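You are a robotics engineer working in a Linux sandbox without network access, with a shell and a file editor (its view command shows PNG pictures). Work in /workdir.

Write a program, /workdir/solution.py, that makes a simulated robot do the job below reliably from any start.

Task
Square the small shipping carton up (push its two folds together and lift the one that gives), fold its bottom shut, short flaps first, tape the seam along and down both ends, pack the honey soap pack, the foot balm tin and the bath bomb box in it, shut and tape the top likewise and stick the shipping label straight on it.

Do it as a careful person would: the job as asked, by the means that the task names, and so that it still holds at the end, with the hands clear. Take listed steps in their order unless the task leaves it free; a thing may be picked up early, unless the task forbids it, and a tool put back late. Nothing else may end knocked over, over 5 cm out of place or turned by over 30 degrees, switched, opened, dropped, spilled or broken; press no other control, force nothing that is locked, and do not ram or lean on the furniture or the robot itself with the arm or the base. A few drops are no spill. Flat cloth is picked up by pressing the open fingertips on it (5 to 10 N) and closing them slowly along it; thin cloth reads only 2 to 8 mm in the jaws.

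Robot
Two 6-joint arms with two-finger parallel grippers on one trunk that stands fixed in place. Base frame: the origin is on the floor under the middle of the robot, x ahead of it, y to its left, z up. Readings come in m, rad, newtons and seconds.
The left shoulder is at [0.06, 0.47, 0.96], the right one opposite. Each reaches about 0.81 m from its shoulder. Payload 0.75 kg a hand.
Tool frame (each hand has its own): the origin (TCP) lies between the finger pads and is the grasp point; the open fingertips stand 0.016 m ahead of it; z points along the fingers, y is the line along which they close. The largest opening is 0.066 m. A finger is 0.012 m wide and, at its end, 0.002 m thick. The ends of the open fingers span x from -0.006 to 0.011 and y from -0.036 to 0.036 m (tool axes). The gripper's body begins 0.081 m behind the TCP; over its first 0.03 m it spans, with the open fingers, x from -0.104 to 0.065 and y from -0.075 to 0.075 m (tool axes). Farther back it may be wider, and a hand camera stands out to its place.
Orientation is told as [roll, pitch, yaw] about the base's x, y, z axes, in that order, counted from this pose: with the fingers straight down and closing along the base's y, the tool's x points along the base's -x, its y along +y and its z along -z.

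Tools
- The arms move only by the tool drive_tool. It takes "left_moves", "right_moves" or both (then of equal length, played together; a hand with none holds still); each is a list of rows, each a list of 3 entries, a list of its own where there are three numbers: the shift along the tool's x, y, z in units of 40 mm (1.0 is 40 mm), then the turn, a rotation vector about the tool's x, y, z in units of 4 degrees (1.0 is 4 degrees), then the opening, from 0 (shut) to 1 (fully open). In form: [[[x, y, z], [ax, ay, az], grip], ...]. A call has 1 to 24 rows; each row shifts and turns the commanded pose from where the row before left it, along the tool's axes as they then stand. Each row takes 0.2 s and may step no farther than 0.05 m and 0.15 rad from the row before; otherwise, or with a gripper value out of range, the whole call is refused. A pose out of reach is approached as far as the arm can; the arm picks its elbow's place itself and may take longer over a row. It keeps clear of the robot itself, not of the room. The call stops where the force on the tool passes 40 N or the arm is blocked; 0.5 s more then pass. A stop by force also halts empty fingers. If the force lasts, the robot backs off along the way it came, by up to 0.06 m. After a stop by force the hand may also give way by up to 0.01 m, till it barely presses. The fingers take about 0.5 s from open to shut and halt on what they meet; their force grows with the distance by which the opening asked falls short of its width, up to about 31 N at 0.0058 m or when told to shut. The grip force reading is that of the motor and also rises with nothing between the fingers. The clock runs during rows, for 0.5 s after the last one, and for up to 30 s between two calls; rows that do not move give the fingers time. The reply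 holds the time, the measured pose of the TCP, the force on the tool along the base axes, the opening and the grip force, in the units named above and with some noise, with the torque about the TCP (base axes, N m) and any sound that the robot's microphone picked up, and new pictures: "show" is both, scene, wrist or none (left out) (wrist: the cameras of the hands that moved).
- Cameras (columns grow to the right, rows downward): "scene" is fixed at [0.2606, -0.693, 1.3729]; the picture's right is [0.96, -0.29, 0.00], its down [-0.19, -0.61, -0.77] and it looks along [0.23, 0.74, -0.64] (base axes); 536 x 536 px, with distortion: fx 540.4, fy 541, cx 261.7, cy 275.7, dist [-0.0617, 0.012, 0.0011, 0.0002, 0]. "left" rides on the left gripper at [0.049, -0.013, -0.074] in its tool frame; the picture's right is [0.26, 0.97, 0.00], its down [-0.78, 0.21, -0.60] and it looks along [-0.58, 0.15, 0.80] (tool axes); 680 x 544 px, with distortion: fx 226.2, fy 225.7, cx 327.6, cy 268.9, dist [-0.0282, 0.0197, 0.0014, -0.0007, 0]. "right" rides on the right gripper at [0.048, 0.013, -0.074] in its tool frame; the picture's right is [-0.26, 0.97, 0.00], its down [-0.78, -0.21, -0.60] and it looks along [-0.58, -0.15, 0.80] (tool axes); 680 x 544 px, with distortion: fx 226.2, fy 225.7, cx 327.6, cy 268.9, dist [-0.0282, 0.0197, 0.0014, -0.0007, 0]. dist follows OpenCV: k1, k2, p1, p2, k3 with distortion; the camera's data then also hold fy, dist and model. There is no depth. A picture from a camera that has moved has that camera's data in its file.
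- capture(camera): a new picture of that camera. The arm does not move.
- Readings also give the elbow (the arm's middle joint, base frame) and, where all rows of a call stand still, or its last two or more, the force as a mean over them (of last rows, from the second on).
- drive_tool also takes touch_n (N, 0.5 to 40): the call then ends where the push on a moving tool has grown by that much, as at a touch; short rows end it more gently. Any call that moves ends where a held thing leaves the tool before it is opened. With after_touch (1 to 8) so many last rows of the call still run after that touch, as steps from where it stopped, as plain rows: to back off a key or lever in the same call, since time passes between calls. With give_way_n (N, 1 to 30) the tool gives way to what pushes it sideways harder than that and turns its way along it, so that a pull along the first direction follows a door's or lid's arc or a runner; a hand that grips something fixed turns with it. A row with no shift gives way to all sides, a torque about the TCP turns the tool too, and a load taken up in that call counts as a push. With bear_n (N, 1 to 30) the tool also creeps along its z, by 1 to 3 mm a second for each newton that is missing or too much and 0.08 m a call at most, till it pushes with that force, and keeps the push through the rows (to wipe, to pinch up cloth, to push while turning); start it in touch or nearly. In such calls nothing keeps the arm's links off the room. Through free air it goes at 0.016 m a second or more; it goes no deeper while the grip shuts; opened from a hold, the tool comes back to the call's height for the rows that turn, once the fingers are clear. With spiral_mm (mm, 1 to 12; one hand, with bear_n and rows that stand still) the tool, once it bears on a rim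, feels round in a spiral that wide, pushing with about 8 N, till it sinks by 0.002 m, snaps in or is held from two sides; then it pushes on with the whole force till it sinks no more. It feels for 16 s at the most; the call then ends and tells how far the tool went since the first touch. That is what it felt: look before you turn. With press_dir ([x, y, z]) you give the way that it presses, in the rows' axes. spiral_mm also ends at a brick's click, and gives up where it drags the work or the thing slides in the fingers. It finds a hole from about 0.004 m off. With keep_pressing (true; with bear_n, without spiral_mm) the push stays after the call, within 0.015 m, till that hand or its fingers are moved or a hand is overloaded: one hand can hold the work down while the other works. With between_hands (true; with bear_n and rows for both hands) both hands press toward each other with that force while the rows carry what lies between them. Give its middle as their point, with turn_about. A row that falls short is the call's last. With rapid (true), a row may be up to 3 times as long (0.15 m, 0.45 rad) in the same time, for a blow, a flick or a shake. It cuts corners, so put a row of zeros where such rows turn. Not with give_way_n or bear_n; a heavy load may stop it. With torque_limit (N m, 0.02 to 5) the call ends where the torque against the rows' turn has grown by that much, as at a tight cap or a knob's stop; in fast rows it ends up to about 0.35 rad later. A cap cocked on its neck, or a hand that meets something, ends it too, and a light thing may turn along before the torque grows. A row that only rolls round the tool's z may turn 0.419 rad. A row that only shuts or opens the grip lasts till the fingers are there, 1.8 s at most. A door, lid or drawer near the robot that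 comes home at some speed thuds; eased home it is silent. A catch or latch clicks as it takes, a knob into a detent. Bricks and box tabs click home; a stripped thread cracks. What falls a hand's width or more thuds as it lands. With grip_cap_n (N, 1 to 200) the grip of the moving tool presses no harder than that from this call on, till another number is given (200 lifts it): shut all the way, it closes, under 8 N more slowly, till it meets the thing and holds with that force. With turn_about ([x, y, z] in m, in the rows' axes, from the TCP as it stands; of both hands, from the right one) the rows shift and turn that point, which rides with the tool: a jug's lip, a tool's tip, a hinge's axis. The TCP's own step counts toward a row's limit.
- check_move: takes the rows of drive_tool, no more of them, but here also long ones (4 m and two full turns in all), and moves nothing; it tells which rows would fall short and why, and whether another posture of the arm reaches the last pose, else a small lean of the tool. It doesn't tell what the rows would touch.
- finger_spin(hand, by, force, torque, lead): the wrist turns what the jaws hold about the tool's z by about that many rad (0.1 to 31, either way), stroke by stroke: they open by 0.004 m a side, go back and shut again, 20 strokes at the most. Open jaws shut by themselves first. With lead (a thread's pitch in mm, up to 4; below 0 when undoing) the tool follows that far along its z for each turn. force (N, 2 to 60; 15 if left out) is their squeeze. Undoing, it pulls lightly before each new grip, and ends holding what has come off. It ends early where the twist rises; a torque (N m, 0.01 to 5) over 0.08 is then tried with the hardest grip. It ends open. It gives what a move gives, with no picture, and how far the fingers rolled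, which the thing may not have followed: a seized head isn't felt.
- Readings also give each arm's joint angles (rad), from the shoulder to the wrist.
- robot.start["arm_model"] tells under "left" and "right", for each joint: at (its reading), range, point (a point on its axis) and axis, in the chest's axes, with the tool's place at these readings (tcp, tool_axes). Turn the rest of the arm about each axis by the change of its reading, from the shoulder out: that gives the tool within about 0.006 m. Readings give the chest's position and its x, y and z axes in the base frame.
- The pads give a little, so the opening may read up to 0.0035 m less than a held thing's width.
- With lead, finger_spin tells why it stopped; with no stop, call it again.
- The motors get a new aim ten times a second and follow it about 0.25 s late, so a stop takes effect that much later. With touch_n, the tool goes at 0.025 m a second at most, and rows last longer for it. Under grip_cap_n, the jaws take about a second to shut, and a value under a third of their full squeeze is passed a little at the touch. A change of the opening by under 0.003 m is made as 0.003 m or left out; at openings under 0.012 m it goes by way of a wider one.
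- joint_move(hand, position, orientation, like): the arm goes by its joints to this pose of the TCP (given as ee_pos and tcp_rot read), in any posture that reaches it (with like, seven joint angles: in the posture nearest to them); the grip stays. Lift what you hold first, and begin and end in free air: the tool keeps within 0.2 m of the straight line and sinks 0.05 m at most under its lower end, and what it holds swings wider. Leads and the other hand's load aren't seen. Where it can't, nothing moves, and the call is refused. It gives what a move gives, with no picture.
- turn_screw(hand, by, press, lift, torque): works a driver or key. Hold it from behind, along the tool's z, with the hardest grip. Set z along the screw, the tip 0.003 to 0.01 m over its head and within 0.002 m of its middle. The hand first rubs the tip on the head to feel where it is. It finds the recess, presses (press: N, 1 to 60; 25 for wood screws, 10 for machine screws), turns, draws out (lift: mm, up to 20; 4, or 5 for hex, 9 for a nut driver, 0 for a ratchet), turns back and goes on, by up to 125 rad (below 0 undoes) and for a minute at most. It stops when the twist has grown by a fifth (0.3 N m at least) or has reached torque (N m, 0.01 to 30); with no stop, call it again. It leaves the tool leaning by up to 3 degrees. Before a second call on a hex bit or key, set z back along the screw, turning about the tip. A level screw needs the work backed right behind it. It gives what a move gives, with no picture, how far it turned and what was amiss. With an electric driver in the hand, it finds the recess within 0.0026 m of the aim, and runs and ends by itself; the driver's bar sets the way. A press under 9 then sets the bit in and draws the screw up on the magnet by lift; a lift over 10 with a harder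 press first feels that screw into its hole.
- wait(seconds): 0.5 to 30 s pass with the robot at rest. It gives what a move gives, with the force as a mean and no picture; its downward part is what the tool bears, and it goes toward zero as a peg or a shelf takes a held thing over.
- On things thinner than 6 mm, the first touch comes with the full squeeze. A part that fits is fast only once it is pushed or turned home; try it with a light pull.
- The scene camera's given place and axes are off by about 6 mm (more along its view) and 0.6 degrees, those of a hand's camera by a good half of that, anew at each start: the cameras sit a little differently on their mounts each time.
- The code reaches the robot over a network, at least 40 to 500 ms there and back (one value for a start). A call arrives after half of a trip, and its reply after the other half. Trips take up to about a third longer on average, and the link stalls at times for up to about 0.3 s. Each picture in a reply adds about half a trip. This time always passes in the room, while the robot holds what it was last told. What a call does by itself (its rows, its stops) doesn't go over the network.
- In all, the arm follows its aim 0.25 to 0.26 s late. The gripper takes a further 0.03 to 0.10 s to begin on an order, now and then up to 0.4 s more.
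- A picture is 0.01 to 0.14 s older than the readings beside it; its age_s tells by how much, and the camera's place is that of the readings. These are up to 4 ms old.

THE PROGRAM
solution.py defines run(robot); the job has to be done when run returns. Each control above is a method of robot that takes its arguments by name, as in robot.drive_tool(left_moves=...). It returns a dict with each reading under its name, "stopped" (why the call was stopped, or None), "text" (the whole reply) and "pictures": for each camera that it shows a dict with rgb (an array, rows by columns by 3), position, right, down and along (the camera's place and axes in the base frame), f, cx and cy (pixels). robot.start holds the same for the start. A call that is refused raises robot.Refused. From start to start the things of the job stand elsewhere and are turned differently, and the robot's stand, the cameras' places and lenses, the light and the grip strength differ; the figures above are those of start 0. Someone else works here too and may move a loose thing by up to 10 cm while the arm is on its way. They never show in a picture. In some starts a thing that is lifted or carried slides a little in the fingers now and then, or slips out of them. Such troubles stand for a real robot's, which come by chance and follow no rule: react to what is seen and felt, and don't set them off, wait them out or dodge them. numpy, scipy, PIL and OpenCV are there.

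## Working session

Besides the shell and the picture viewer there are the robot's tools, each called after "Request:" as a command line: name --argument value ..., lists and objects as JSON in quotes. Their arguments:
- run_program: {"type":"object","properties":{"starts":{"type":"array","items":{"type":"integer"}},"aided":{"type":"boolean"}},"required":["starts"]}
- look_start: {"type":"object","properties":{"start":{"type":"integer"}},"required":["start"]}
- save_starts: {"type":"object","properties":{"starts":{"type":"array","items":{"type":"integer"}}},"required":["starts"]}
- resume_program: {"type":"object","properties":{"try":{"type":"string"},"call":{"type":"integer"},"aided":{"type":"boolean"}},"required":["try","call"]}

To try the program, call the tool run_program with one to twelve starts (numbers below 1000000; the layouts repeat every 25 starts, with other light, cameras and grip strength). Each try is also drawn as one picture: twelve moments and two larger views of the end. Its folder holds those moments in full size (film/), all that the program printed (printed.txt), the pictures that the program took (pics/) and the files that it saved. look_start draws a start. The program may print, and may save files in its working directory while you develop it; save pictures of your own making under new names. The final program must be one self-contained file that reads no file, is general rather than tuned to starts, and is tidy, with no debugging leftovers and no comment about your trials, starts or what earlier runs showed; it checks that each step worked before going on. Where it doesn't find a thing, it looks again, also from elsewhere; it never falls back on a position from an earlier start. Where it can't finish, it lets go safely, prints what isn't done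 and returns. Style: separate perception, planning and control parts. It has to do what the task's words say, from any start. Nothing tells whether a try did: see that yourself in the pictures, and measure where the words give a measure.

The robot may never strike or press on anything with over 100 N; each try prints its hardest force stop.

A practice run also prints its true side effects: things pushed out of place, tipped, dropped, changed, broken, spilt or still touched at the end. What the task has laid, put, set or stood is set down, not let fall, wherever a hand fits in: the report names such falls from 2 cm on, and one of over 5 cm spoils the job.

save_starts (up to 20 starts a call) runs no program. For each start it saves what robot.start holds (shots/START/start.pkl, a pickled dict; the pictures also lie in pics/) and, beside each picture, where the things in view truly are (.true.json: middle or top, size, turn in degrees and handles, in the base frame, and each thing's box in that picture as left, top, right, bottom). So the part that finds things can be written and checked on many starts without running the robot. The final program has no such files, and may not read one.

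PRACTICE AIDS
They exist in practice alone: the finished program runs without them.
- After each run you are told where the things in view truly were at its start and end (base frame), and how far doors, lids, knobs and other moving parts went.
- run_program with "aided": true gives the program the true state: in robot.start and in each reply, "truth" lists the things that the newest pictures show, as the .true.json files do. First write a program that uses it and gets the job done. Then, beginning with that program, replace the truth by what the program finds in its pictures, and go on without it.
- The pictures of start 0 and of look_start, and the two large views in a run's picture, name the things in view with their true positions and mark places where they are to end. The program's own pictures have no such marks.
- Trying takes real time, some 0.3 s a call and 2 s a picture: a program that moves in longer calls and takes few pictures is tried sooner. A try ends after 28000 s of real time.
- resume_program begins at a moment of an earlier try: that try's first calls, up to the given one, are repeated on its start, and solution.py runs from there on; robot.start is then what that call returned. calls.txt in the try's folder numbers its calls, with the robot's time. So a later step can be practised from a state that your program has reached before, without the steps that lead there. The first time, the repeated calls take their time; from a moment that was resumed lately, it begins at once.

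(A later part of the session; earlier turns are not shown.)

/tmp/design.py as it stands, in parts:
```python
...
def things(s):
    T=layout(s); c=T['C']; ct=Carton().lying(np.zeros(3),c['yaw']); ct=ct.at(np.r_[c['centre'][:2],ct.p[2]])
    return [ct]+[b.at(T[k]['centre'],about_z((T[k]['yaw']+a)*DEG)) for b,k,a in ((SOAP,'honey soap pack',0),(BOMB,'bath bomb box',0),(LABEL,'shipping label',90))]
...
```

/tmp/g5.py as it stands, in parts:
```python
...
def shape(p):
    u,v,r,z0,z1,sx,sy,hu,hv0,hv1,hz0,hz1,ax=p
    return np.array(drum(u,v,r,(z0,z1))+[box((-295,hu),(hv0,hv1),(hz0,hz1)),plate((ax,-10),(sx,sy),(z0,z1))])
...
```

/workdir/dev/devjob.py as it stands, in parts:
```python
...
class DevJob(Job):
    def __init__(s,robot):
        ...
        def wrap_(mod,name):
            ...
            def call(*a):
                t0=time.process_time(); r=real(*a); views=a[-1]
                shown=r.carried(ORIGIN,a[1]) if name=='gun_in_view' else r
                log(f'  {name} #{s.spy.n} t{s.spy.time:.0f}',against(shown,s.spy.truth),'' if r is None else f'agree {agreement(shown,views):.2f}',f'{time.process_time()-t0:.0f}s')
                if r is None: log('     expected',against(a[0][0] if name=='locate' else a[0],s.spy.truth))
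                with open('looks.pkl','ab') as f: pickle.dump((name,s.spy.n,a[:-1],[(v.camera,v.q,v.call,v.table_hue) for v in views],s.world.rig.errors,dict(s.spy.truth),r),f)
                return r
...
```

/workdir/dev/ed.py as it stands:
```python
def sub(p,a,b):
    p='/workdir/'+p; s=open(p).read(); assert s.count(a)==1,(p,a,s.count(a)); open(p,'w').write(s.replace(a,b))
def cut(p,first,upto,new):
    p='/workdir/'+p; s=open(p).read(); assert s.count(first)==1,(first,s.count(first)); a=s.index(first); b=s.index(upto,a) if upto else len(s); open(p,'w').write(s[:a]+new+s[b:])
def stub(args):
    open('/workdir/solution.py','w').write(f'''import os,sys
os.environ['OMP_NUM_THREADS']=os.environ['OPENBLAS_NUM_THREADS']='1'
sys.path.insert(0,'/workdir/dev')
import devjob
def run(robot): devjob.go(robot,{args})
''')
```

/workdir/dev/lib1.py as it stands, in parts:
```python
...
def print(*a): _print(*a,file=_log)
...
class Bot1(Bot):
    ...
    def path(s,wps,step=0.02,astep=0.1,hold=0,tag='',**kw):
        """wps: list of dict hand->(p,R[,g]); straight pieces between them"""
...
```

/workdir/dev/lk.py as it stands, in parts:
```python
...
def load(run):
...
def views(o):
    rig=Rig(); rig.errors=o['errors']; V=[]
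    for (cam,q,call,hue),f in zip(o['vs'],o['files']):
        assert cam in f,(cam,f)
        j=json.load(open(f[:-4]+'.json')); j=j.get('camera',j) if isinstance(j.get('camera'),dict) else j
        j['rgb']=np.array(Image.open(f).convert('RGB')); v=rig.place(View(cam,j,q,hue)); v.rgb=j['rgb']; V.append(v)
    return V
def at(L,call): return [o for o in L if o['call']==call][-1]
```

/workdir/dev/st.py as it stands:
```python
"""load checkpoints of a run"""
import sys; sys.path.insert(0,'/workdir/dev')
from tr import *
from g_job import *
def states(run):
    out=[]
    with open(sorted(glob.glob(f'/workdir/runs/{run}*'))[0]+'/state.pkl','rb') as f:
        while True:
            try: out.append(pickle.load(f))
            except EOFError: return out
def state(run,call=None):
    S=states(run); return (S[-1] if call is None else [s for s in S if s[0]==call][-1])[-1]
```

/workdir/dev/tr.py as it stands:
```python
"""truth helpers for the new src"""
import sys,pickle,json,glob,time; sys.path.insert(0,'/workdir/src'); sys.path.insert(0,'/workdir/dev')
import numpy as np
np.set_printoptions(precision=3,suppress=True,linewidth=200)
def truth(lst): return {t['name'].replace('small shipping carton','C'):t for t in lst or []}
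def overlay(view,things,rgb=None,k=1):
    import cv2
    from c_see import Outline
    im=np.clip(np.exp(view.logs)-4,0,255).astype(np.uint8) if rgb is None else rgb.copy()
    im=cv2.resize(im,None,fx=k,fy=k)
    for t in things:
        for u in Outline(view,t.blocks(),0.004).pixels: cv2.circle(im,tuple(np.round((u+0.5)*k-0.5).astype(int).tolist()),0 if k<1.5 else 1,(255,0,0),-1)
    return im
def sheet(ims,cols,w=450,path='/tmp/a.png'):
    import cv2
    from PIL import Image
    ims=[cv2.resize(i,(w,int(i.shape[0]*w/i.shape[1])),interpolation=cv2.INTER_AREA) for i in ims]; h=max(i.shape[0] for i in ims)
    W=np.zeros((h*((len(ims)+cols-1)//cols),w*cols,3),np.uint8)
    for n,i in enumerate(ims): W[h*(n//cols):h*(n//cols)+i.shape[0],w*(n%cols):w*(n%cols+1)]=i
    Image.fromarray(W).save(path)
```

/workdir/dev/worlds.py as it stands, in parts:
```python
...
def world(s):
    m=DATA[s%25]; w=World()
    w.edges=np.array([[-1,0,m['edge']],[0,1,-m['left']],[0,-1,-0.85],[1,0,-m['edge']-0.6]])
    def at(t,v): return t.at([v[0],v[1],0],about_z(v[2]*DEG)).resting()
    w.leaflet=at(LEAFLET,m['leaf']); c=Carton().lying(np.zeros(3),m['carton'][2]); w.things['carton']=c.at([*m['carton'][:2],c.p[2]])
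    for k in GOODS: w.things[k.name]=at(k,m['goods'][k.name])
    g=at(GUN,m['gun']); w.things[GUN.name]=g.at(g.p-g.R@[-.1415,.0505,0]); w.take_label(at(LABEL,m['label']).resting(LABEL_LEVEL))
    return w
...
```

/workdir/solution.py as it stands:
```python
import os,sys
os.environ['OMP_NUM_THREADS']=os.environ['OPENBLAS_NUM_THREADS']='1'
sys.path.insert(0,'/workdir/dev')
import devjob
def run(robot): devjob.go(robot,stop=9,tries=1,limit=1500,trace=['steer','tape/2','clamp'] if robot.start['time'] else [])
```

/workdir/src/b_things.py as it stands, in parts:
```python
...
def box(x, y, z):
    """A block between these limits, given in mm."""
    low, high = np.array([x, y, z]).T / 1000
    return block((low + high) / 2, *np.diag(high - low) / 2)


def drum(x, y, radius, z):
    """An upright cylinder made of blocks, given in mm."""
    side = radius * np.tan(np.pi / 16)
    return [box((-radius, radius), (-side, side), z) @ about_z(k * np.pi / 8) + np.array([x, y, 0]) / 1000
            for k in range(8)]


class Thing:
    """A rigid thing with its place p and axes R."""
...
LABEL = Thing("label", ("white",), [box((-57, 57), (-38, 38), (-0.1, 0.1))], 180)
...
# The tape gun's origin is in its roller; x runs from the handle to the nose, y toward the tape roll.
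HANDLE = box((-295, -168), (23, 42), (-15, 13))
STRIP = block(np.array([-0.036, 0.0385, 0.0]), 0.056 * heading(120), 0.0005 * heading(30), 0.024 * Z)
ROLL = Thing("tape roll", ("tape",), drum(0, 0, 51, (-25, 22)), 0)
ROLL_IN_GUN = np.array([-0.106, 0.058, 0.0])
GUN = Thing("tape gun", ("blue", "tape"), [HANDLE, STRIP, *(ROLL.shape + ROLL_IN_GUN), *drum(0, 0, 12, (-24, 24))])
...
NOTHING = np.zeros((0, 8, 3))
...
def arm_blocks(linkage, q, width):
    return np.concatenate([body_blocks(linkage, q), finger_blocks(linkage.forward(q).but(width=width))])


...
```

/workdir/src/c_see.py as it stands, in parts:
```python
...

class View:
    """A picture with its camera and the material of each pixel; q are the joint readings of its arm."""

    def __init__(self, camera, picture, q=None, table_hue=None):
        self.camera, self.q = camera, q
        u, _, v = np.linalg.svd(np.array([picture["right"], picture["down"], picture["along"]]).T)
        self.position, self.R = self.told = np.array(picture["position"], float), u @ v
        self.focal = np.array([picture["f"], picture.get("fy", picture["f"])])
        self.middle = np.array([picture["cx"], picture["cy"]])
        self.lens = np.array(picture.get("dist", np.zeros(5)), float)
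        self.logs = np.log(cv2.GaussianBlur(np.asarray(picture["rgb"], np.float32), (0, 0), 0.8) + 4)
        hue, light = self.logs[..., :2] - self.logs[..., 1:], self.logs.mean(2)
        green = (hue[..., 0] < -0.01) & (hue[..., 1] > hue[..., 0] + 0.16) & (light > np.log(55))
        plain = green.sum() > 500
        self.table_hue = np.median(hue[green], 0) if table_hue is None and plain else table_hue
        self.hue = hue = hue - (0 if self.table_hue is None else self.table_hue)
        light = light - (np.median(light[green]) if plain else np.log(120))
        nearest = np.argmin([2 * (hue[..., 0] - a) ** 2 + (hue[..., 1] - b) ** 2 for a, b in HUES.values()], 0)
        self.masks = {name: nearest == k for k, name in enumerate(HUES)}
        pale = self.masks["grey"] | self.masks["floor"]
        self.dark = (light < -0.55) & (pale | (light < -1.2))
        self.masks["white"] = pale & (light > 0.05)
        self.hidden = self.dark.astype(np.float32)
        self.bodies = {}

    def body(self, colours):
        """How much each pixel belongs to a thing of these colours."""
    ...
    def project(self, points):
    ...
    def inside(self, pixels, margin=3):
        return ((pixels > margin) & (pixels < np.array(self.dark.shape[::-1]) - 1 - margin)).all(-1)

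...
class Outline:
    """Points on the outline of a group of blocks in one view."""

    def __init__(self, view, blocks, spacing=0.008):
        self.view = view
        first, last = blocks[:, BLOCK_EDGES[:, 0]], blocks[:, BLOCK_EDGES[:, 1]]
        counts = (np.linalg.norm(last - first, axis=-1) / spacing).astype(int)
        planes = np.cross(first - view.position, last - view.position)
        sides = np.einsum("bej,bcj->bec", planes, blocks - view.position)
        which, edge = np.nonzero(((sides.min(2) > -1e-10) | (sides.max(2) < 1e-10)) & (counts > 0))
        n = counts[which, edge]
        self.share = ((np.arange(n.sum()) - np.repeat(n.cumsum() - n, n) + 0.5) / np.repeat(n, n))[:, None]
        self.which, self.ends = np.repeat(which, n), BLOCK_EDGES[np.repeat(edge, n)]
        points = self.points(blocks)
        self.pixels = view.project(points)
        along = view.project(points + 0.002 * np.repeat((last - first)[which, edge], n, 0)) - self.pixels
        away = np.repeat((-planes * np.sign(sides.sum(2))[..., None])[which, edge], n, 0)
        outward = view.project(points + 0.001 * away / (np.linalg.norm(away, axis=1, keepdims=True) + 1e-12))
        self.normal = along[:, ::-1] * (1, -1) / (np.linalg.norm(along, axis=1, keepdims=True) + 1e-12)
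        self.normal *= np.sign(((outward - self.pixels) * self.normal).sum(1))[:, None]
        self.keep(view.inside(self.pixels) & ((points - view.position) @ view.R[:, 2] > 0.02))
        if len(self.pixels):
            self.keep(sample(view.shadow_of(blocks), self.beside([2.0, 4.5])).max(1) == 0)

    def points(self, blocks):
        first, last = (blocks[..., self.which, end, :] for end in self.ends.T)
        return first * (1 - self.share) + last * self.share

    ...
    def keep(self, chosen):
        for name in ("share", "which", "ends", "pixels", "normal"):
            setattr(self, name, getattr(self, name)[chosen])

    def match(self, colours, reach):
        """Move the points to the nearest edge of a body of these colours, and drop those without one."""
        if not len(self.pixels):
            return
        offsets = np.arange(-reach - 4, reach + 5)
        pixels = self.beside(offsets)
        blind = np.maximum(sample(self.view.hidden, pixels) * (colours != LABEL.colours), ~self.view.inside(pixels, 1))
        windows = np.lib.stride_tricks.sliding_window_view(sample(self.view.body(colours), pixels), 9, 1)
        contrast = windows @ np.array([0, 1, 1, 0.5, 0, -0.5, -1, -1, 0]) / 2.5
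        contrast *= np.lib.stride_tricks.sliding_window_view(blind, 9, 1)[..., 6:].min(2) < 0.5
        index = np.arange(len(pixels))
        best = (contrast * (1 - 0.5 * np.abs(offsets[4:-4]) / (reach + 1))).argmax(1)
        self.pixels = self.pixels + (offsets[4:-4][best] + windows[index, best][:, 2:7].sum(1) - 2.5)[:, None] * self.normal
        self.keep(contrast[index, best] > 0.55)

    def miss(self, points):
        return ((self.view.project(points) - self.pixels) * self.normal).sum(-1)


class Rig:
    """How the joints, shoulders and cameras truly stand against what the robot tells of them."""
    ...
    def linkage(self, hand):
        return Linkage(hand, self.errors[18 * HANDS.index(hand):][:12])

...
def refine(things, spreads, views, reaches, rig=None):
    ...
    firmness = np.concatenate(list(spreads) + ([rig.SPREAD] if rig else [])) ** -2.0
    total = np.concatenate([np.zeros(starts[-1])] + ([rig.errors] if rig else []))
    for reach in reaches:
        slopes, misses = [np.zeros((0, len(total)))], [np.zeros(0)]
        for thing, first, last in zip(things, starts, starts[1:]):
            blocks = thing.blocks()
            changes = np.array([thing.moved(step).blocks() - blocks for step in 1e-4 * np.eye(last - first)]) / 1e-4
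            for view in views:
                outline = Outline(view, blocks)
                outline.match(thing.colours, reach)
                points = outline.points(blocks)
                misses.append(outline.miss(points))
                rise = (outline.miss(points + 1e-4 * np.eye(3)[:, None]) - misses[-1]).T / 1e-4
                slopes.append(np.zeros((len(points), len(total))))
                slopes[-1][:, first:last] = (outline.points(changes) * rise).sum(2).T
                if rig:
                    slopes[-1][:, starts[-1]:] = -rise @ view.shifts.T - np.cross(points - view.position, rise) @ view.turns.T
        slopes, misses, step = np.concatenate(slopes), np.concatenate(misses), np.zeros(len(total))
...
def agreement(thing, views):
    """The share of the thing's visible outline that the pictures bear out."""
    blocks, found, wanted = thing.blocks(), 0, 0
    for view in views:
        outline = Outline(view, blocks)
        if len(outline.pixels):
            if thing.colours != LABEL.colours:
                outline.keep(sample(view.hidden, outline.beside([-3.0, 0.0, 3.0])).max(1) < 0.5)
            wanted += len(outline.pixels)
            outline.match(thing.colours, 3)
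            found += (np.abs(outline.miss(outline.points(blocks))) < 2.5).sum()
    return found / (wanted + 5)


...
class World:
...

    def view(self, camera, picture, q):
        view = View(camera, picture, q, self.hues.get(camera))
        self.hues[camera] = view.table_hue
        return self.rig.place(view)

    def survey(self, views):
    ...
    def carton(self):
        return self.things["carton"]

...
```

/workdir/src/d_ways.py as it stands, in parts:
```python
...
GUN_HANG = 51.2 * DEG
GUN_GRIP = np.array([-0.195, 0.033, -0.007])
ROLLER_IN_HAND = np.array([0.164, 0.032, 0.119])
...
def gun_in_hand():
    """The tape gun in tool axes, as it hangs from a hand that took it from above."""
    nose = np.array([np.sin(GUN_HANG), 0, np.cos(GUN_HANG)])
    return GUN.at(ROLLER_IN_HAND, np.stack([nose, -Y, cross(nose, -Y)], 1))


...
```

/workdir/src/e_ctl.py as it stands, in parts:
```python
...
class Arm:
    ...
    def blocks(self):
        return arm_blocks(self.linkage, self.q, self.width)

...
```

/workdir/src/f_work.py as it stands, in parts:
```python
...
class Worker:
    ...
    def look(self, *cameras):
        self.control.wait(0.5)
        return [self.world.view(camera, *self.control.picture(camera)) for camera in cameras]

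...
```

```bash
cd /workdir && export OMP_NUM_THREADS=1 && cat > /tmp/k2.py <<'EOF'
import sys; sys.path.insert(0,'/workdir/dev')
from lk import *
from tr import *
L=load('067_start2'); ims=[]
for call in (609,615):
    o=at(L,call); V=views(o); g=o['args'][0]; g=g[0] if isinstance(g,tuple) else g
    for v in V:
        print(call,v.camera,agreement(g,[v]),len(Outline(v,g.blocks()).pixels))
        if v.camera!='left':
            im=overlay(v,[g],v.rgb,2); c=(v.project(g.p+g.R@[-.14,.05,0])*2).astype(int); x0=int(np.clip(c[0]-350,0,im.shape[1]-700)); y0=int(np.clip(c[1]-350,0,im.shape[0]-700)); ims.append(im[y0:y0+700,x0:x0+700])
sheet(ims,2,600)
EOF
python3 /tmp/k2.py
```

```text
609 scene 0.7096774193548387 199
609 left 0.2823529411764706 173
609 right 0.41025641025641024 78
615 scene 0.7363636363636363 199
615 left 0.2903225806451613 174
615 right 0.7142857142857143 70
```

View /tmp/a.png

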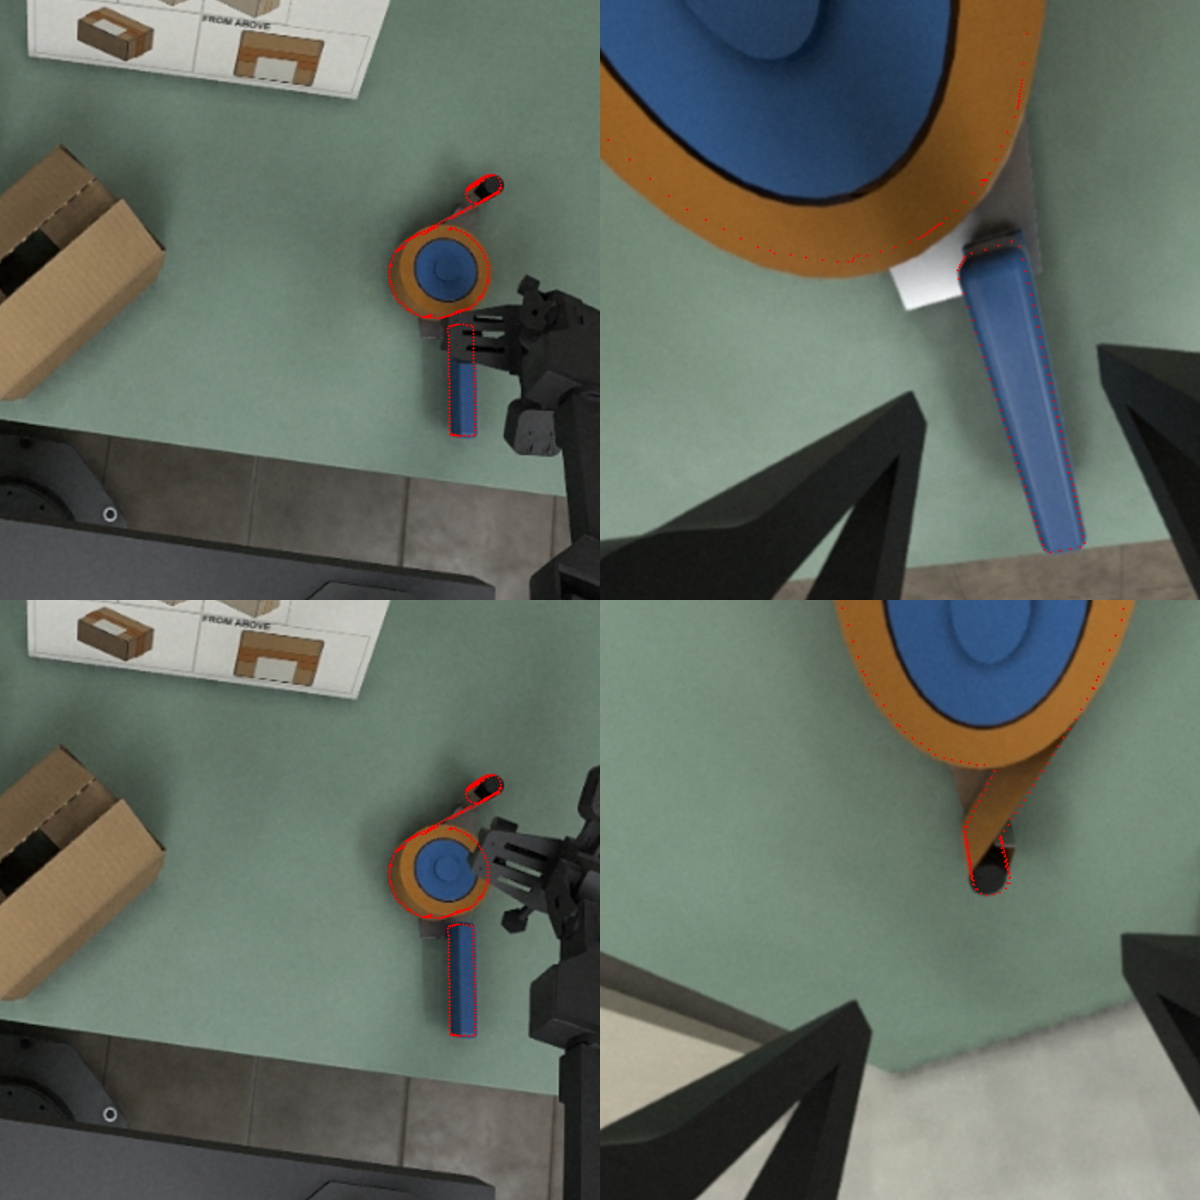

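```bash
cd /workdir && export OMP_NUM_THREADS=1 && cat > /tmp/e1.py <<'EOF'
from ed import *
sub('src/c_see.py','''class View:
''','''def hidden_by(blocks, eye, points):
    """Whether any of the blocks stands between an eye and each of the points."""
    inverse = np.linalg.inv((blocks[:, (4, 2, 1)] - blocks[:, :1]) / 2)
    start = np.einsum("bi,bij->bj", eye - blocks.mean(1), inverse)
    run = np.einsum("pi,bij->pbj", points - eye, inverse) + 1e-12
    enters, leaves = np.sort([(-1 - start) / run, (1 - start) / run], 0)
    enters, leaves = enters.max(2), leaves.min(2)
    return ((enters < np.minimum(leaves, 0.97)) & (leaves > 0)).any(1)


class View:
''')
sub('src/c_see.py','''        self.bodies = {}

''','''        self.bodies, self.known = {}, {}

''')
sub('src/c_see.py','''    """Points on the outline of a group of blocks in one view."""

    def __init__(self, view, blocks, spacing=0.008):
        self.view = view
''','''    """Points on the outline of a thing in one view, but for those that other known things hide."""

    def __init__(self, view, thing, blocks, spacing=0.008):
        self.view, self.colours = view, thing.colours
''')
sub('src/c_see.py','''        self.keep(view.inside(self.pixels) & ((points - view.position) @ view.R[:, 2] > 0.02))
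''','''        others = np.concatenate([NOTHING] + [space for name, space in view.known.items() if name != thing.name])
        self.keep(view.inside(self.pixels) & ((points - view.position) @ view.R[:, 2] > 0.02)
                  & ~hidden_by(others, view.position, points))
''')
sub('src/c_see.py','''    def match(self, colours, reach):
        """Move the points to the nearest edge of a body of these colours, and drop those without one."""''','''    def match(self, reach):
        """Move the points to the nearest edge of a body of the thing's colours, and drop those without one."""''')
sub('src/c_see.py','(colours != LABEL.colours), ~','(self.colours != LABEL.colours), ~')
sub('src/c_see.py','self.view.body(colours), pixels), 9, 1)','self.view.body(self.colours), pixels), 9, 1)')
sub('src/c_see.py','''                outline = Outline(view, blocks)
                outline.match(thing.colours, reach)''','''                outline = Outline(view, thing, blocks)
                outline.match(reach)''')
sub('src/c_see.py','''        outline = Outline(view, blocks)
''','''        outline = Outline(view, thing, blocks)
''')
sub('src/c_see.py','outline.match(thing.colours, 3)','outline.match(3)')
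sub('src/c_see.py','''        self.hues[camera] = view.table_hue
''','''        self.hues[camera] = view.table_hue
        view.known = {thing.name: thing.blocks() for thing in (*self.things.values(), self.feeder) if thing}
''')
sub('src/b_things.py','ROLL = Thing("tape roll", ','ROLL = Thing("tape gun", ')
sub('dev/tr.py','Outline(view,t.blocks(),0.004)','Outline(view,t,t.blocks(),0.004)')
sub('dev/devjob.py','(v.camera,v.q,v.call,v.table_hue) for v in views]','(v.camera,v.q,v.call,v.table_hue,v.known) for v in views]')
sub('dev/lk.py','for (cam,q,call,hue),f in','for (cam,q,call,hue,*known),f in')
sub('dev/lk.py',"v.rgb=j['rgb'];","v.rgb=j['rgb']; v.known=known[0] if known else {};")
EOF
PYTHONPATH=dev python3 /tmp/e1.py && grep -n "ROLL\b\|ROLL\." src/*.py | cut -c1-170 && cat > /tmp/k2.py <<'EOF'
import sys; sys.path.insert(0,'/workdir/dev')
from lk import *
from tr import *
from scipy.optimize import least_squares
L=load('067_start2'); V=[]
w=state('067_start2',603)['world']
for o in L:
    if o['call'] in (609,615,629,635,622): V+=views(o)
for v in V: v.known={'carton':w.carton.blocks()}
g=at(L,609)['args'][0]
def gun(x):
    t=Thing('tape gun',GUN.colours,[box((x[8],-168),(x[6],x[7]),(-15,x[9])),STRIP,*drum(x[0],x[1],x[2],(x[3],x[4]))]); return t.at(g.p+g.R@[0,x[5]/1e3,0],g.R)
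x=np.array([-106,58,51,-25,22,0,23,42,-295,13.]); x0=x.copy()
for reach in (20,14,8,5,4):
    O=[Outline(v,gun(x),gun(x).blocks()) for v in V]
    for o in O: o.match(reach)
    f=lambda x:np.concatenate([o.miss(o.points(gun(x).blocks())) for o in O]+[(x-x0)/5])
    x=least_squares(f,x,loss='cauchy',f_scale=reach/3).x; print(x.round(1),[round(agreement(gun(x),[v]),2) for v in V[:6]],agreement(gun(x),V[:3]),agreement(g,V[:3]))
EOF
python3 /tmp/k2.py
```

```text
src/b_things.py:191:ROLL = Thing("tape gun", ("tape",), drum(0, 0, 51, (-25, 22)), 0)
src/b_things.py:193:GUN = Thing("tape gun", ("blue", "tape"), [HANDLE, STRIP, *(ROLL.shape + ROLL_IN_GUN), *drum(0, 0, 12, (-24, 24))])
src/c_see.py:285:        roll, _ = best_fit(guesses_for(ROLL.at(thing.p), views), ON_TABLE, views)
[-107.2   60.4   52.2    9.    24.9   -1.8   23.6   43.5 -295.    13.5] [np.float64(0.86), np.float64(0.59), np.float64(0.89), np.float64(0.85), np.float64(0.7), np.float64(0.83)] 0.8562091503267973 0.4959349593495935
[-107.2   60.3   52.5    6.7   24.3   -1.5   23.4   43.4 -295.1   13.4] [np.float64(0.88), np.float64(0.6), np.float64(0.92), np.float64(0.86), np.float64(0.7), np.float64(0.83)] 0.8773006134969326 0.4959349593495935
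[-107.2   59.8   52.5    9.4   24.4   -1.1   22.9   42.9 -295.1   13.6] [np.float64(0.88), np.float64(0.6), np.float64(0.91), np.float64(0.87), np.float64(0.72), np.float64(0.8)] 0.8766233766233766 0.4959349593495935
[-107.2   59.2   52.7   11.2   24.2   -0.4   22.2   42.2 -295.2   13.7] [np.float64(0.9), np.float64(0.63), np.float64(0.91), np.float64(0.88), np.float64(0.7), np.float64(0.76)] 0.8954248366013072 0.4959349593495935
[-107.2   59.1   52.7   11.9   24.1   -0.2   22.    42.1 -295.2   13.7] [np.float64(0.9), np.float64(0.63), np.float64(0.91), np.float64(0.88), np.float64(0.7), np.float64(0.78)] 0.8954248366013072 0.4959349593495935
```

```bash
cd /workdir && export OMP_NUM_THREADS=1 && cat >> /tmp/k2.py <<'EOF'
ims=[]
for t in (gun(x),gun(np.array([-107.2,59.1,52.7,-24,24.1,0,22,42,-295,13.7])),g):
  print([(round(agreement(t,[v]),2),len(Outline(v,t,t.blocks()).pixels)) for v in V[:6]])
for v in (V[0],V[1],V[2],V[5]):
    t=gun(np.array([-107.2,59.1,52.7,-24,24.1,0,22,42,-295,13.7]))
    k=4 if v.camera!='right' else 2
    im=overlay(v,[t],v.rgb,k); c=(v.project(g.p+g.R@[-.11,.05,0])*k).astype(int); x0=int(np.clip(c[0]-350,0,im.shape[1]-700)); y0=int(np.clip(c[1]-350,0,im.shape[0]-700)); ims.append(im[y0:y0+700,x0:x0+700])
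sheet(ims,2,500)
EOF
python3 /tmp/k2.py | tail -3
```

```text
[(np.float64(0.9), 112), (np.float64(0.63), 109), (np.float64(0.91), 60), (np.float64(0.88), 112), (np.float64(0.7), 108), (np.float64(0.78), 36)]
[(np.float64(0.73), 145), (np.float64(0.52), 122), (np.float64(0.92), 85), (np.float64(0.76), 145), (np.float64(0.55), 124), (np.float64(0.79), 37)]
[(np.float64(0.71), 199), (np.float64(0.28), 173), (np.float64(0.41), 78), (np.float64(0.74), 199), (np.float64(0.29), 174), (np.float64(0.71), 70)]
```

View /tmp/a.png

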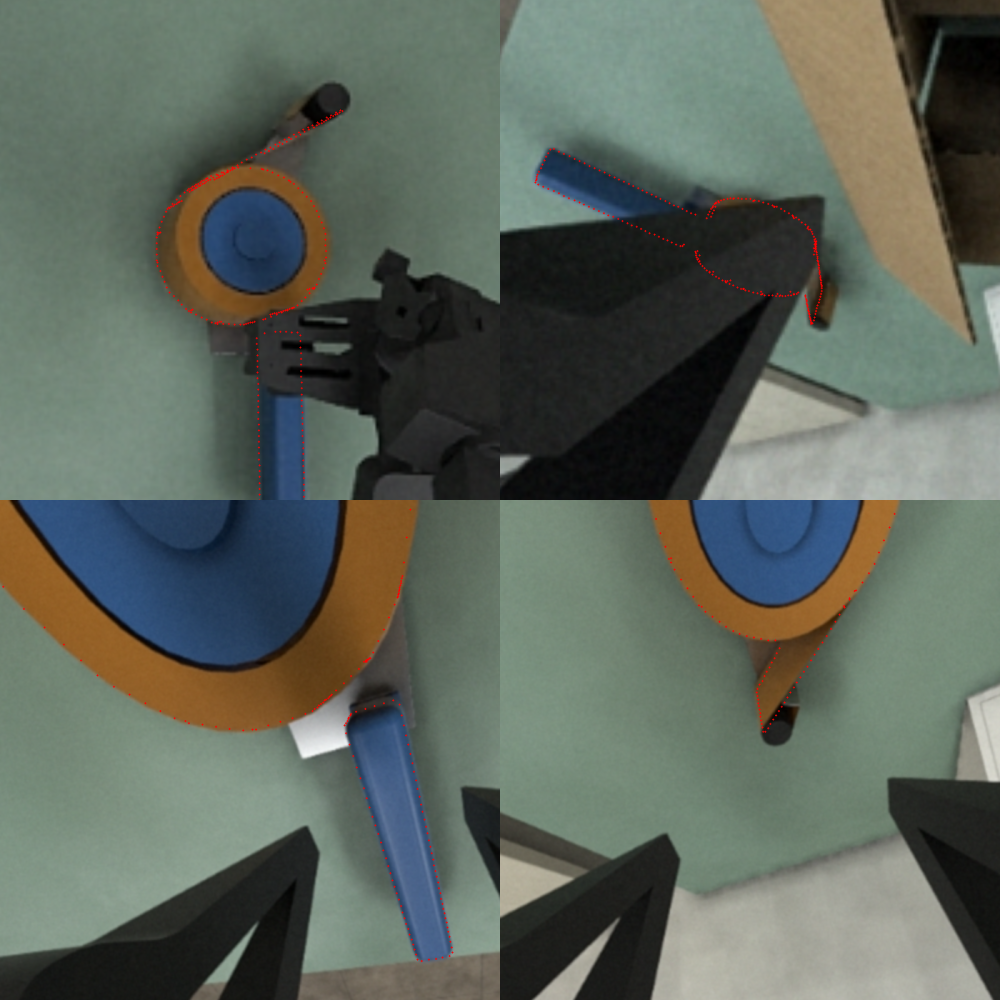

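```bash
cd /workdir && export OMP_NUM_THREADS=1 && cat > /tmp/e1.py <<'EOF'
from ed import *
sub('src/c_see.py','& (leaves > 0)).any(1)','& (enters > 0)).any(1)')
sub('src/b_things.py','drum(0, 0, 51, (-25, 22))','drum(0, 0, 52.5, (-24, 24))')
sub('src/b_things.py','[-0.106, 0.058, 0.0]','[-0.107, 0.059, 0.0]')
sub('src/b_things.py','box((-295, -168), (23, 42), (-15, 13))','box((-295, -168), (22, 42), (-14, 14))')
sub('src/d_ways.py','[-0.195, 0.033, -0.007]','[-0.195, 0.032, -0.007]')
sub('src/c_see.py','''    def view(self, camera, picture, q):''','''    def view(self, arms, camera, picture, q):''')
sub('src/c_see.py','''self.feeder) if thing}
''','''self.feeder) if thing} | {"arms": arms}
''')
sub('src/f_work.py','''        return [self.world.view(camera, *self''','''        arms = np.concatenate([arm.blocks() for arm in self.arm.values()])
        return [self.world.view(arms, camera, *self''')
EOF
PYTHONPATH=dev python3 /tmp/e1.py && cat > /tmp/k2.py <<'EOF'
import sys; sys.path.insert(0,'/workdir/dev')
from lk import *
from tr import *
L=load('067_start2')
for o in L[:24]:
    V=views(o); g=o['args'][0]; g=g[0] if isinstance(g,tuple) else g
    g=o['result'] or g
    if g.name==GUN.name: g.shape=GUN.shape
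    a=agreement(g,V); rig=Rig(); rig.errors=o['errors']
    for k,v in enumerate(V):
        T=V[3*0:3] if k<3 else [v]
        v.known={'arms':np.concatenate([NOTHING]+[arm_blocks(rig.linkage(u.camera),u.q,0.066) for u in T if u.q is not None])}
    t0=time.time(); b=agreement(g,V)
    print(o['call'],g.name,round(a,2),round(b,2),[len(Outline(v,g,g.blocks()).pixels) for v in V][:3],'%.3f'%(time.time()-t0))
EOF
python3 /tmp/k2.py; python3 -V
```

```text
313 carton 0.78 0.85 [213, 98, 104] 0.060
327 carton 0.79 0.84 [257, 117, 118] 0.064
340 carton 0.71 0.91 [142, 92, 158] 0.058
360 carton 0.8 0.87 [278, 119, 101] 0.043
373 carton 0.75 0.8 [252, 85, 99] 0.044
419 carton 0.85 0.9 [286, 107, 108] 0.043
433 carton 0.91 0.91 [267, 70, 55] 0.043
477 carton 0.85 0.91 [266, 150, 117] 0.043
487 carton 0.86 0.98 [176, 41, 144] 0.044
504 carton 0.92 0.95 [241, 139, 138] 0.045
515 carton 0.95 0.95 [244, 104, 57] 0.061
603 carton 0.92 0.95 [234, 162, 105] 0.063
609 tape gun 0.64 0.64 [167, 73, 84] 0.045
615 tape gun 0.6 0.6 [194, 76, 70] 0.046
622 tape gun 0.65 0.63 [183, 76, 70] 0.062
629 tape gun 0.35 0.6 [159, 4, 83] 0.045
635 tape gun 0.43 0.79 [183, 1, 69] 0.045
642 tape gun 0.48 0.81 [183, 1, 69] 0.045
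650 tape gun 0.47 0.66 [183, 1, 69] 0.058
658 tape gun 0.47 0.65 [183, 1, 69] 0.065
668 tape gun 0.47 0.6 [183, 1, 69] 0.076
679 tape gun 0.5 0.6 [183, 1, 69] 0.098
691 tape gun 0.44 0.49 [183, 1, 69] 0.096
703 tape gun 0.44 0.49 [183, 1, 69] 0.152
Python 3.13.15
```

```bash
cd /workdir && export OMP_NUM_THREADS=1 && cat > /tmp/e1.py <<'EOF'
from ed import *
sub('src/b_things.py','''GUN = Thing("tape gun", ("blue", "tape"), [HANDLE, STRIP, *(ROLL.shape + ROLL_IN_GUN), *drum(0, 0, 12, (-24, 24))])
''','''GUN = Thing("tape gun", ("blue", "tape"), [HANDLE, *(ROLL.shape + ROLL_IN_GUN)])
GUN_FROM_AHEAD = Thing(GUN.name, GUN.colours, [*GUN.shape, STRIP, *drum(0, 0, 12, (-24, 24))])
''')
sub('src/d_ways.py','return GUN.at(ROLLER_IN_HAND','return GUN_FROM_AHEAD.at(ROLLER_IN_HAND')
EOF
PYTHONPATH=dev python3 /tmp/e1.py && python3 /tmp/k2.py | tail -12; python3 dev/dry.py 2
```

```text
609 tape gun 0.82 0.84 [82, 0, 84] 0.031
615 tape gun 0.76 0.8 [109, 0, 17] 0.031
622 tape gun 0.79 0.82 [106, 0, 17] 0.041
629 tape gun 0.46 0.64 [82, 0, 83] 0.021
635 tape gun 0.51 0.79 [106, 0, 17] 0.023
642 tape gun 0.58 0.81 [106, 0, 17] 0.029
650 tape gun 0.62 0.79 [106, 0, 17] 0.039
658 tape gun 0.61 0.76 [106, 0, 17] 0.046
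668 tape gun 0.62 0.72 [106, 0, 17] 0.054
679 tape gun 0.65 0.73 [106, 0, 17] 0.093
691 tape gun 0.54 0.56 [106, 0, 17] 0.069
703 tape gun 0.54 0.56 [106, 0, 17] 0.079
2 OK cpu 13 sim 1232 S(42,-2,-45) P(38,2,-60) | ho(49,42) ba(59,42) fo(49,32) | drag(39,-23,-100) | lug(42,-2,-45) | | lug(43,-3,-34) | | clamp(43,-3,-104) | lug(39,2,-42) two(39,2,-42) ho(35,3) fo(39,-2) lug(38,2,-60) ba(42,1) | | lug(41,-1,-32) | | clamp(41,-6,-30) | |
```

Request:
resume_program --try "067_start2" --call 603 --aided true

```text
start 2: the program ran to its end; ended at 1303 s after 369 calls; force stops 0; side effects: none; picture: runs/068_start2/film.png
truly, at the start (base frame, m): small shipping carton middle [0.445, -0.145, 0.742], turned -90.0 degrees; honey soap pack middle [0.461, 0.181, 0.754], turned 15.0 degrees; small shipping carton inside top [0.4, -0.145, 0.818], turned -90.0 degrees; foot balm tin middle [0.426, 0.086, 0.756], turned -16.0 degrees; bath bomb box middle [0.329, 0.103, 0.761], turned 121.0 degrees; shipping label middle [0.585, 0.125, 0.815], turned -90.0 degrees; small shipping carton left bottom flap middle [0.36, -0.11, 0.748], turned to 0.0 degrees (shut 90.0, open 0.0); small shipping carton front bottom flap middle [0.356, -0.145, 0.742], turned to 0.0 degrees (shut 90.0, open 0.0); small shipping carton back bottom flap middle [0.356, -0.295, 0.751], turned to 0.0 degrees (shut 90.0, open 0.0); small shipping carton left wall middle [0.445, -0.11, 0.748], turned to 2.0 degrees (shut 90.0, open 0.0); small shipping carton back wall middle [0.445, -0.295, 0.751], turned to 178.0 degrees (shut 90.0, open 0.0); label feeder middle [0.611, 0.125, 0.777], turned -90.0 degrees; small shipping carton left top flap middle [0.53, -0.11, 0.748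], turned to 0.0 degrees (shut 90.0, open 0.0); small shipping carton front top flap middle [0.534, -0.145, 0.742], turned to 0.0 degrees (shut 90.0, open 0.0); small shipping carton back top flap middle [0.534, -0.295, 0.751], turned to 0.0 degrees (shut 90.0, open 0.0)
truly, at the end (base frame, m): small shipping carton middle [0.46, 0.099, 0.792], turned -45.0 degrees; honey soap pack middle [0.363, 0.048, 0.761], turned -135.0 degrees; small shipping carton inside top [0.405, 0.045, 0.748], turned -45.0 degrees; foot balm tin middle [0.403, -0.001, 0.763], turned -41.0 degrees; bath bomb box middle [0.447, 0.047, 0.768], turned 135.0 degrees; shipping label middle [0.585, 0.125, 0.815], turned -90.0 degrees; small shipping carton left top flap middle [0.326, 0.125, 0.877], turned to 0.6 degrees (shut 90.0, open 0.0); small shipping carton back top flap middle [0.334, -0.024, 0.874], turned to -36.2 degrees (shut 90.0, open 0.0); small shipping carton right top flap middle [0.484, -0.034, 0.877], turned to -0.0 degrees (shut 90.0, open 0.0); small shipping carton front top flap middle [0.476, 0.115, 0.874], turned to -36.0 degrees (shut 90.0, open 0.0); small shipping carton left wall middle [0.326, 0.125, 0.792], turned to 90.5 degrees (shut 90.0, open 0.0); small shipping carton back wall middle [0.35, -0.008, 0.792], turned to 89.5 degrees (shut 90.0, open 0.0); small shipping carton right wall middle [0.484, -0.034, 0.792], turned to 90.5 degrees (shut 90.0, open 0.0); small shipping carton left bottom flap middle [0.353, 0.098, 0.746], turned to 90.1 degrees (shut 90.0, open 0.0); small shipping carton back bottom flap middle [0.377, 0.019, 0.742], turned to 90.2 degrees (shut 90.0, open 0.0); small shipping carton right bottom flap middle [0.457, -0.006, 0.746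], turned to 90.1 degrees (shut 90.0, open 0.0)
truly, parts that move: small shipping carton left bottom flap turns from 90 (shut) to 0 (open) degrees: 0 at the start, 0 to 159.1 on the way, 90.1 at the end; small shipping carton front bottom flap turns from 90 (shut) to 0 (open) degrees: 0 at the start, 0 to 90.7 on the way, 90.4 at the end; small shipping carton back bottom flap turns from 90 (shut) to 0 (open) degrees: 0 at the start, 0 to 90.7 on the way, 90.2 at the end; small shipping carton left wall turns from 90 (shut) to 0 (open) degrees: 2 at the start, 2 to 92.4 on the way, 90.5 at the end; small shipping carton back wall turns from 90 (shut) to 0 (open) degrees: 178 at the start, 87.6 to 178 on the way, 89.5 at the end; small shipping carton left top flap turns from 90 (shut) to 0 (open) degrees: 0 at the start, 0 to 0.9 on the way, 0.6 at the end; small shipping carton front top flap turns from 90 (shut) to 0 (open) degrees: 0 at the start, -72.4 to 6.2 on the way, -36 at the end; small shipping carton back top flap turns from 90 (shut) to 0 (open) degrees: 0 at the start, -72.9 to 1.4 on the way, -36.2 at the end
```

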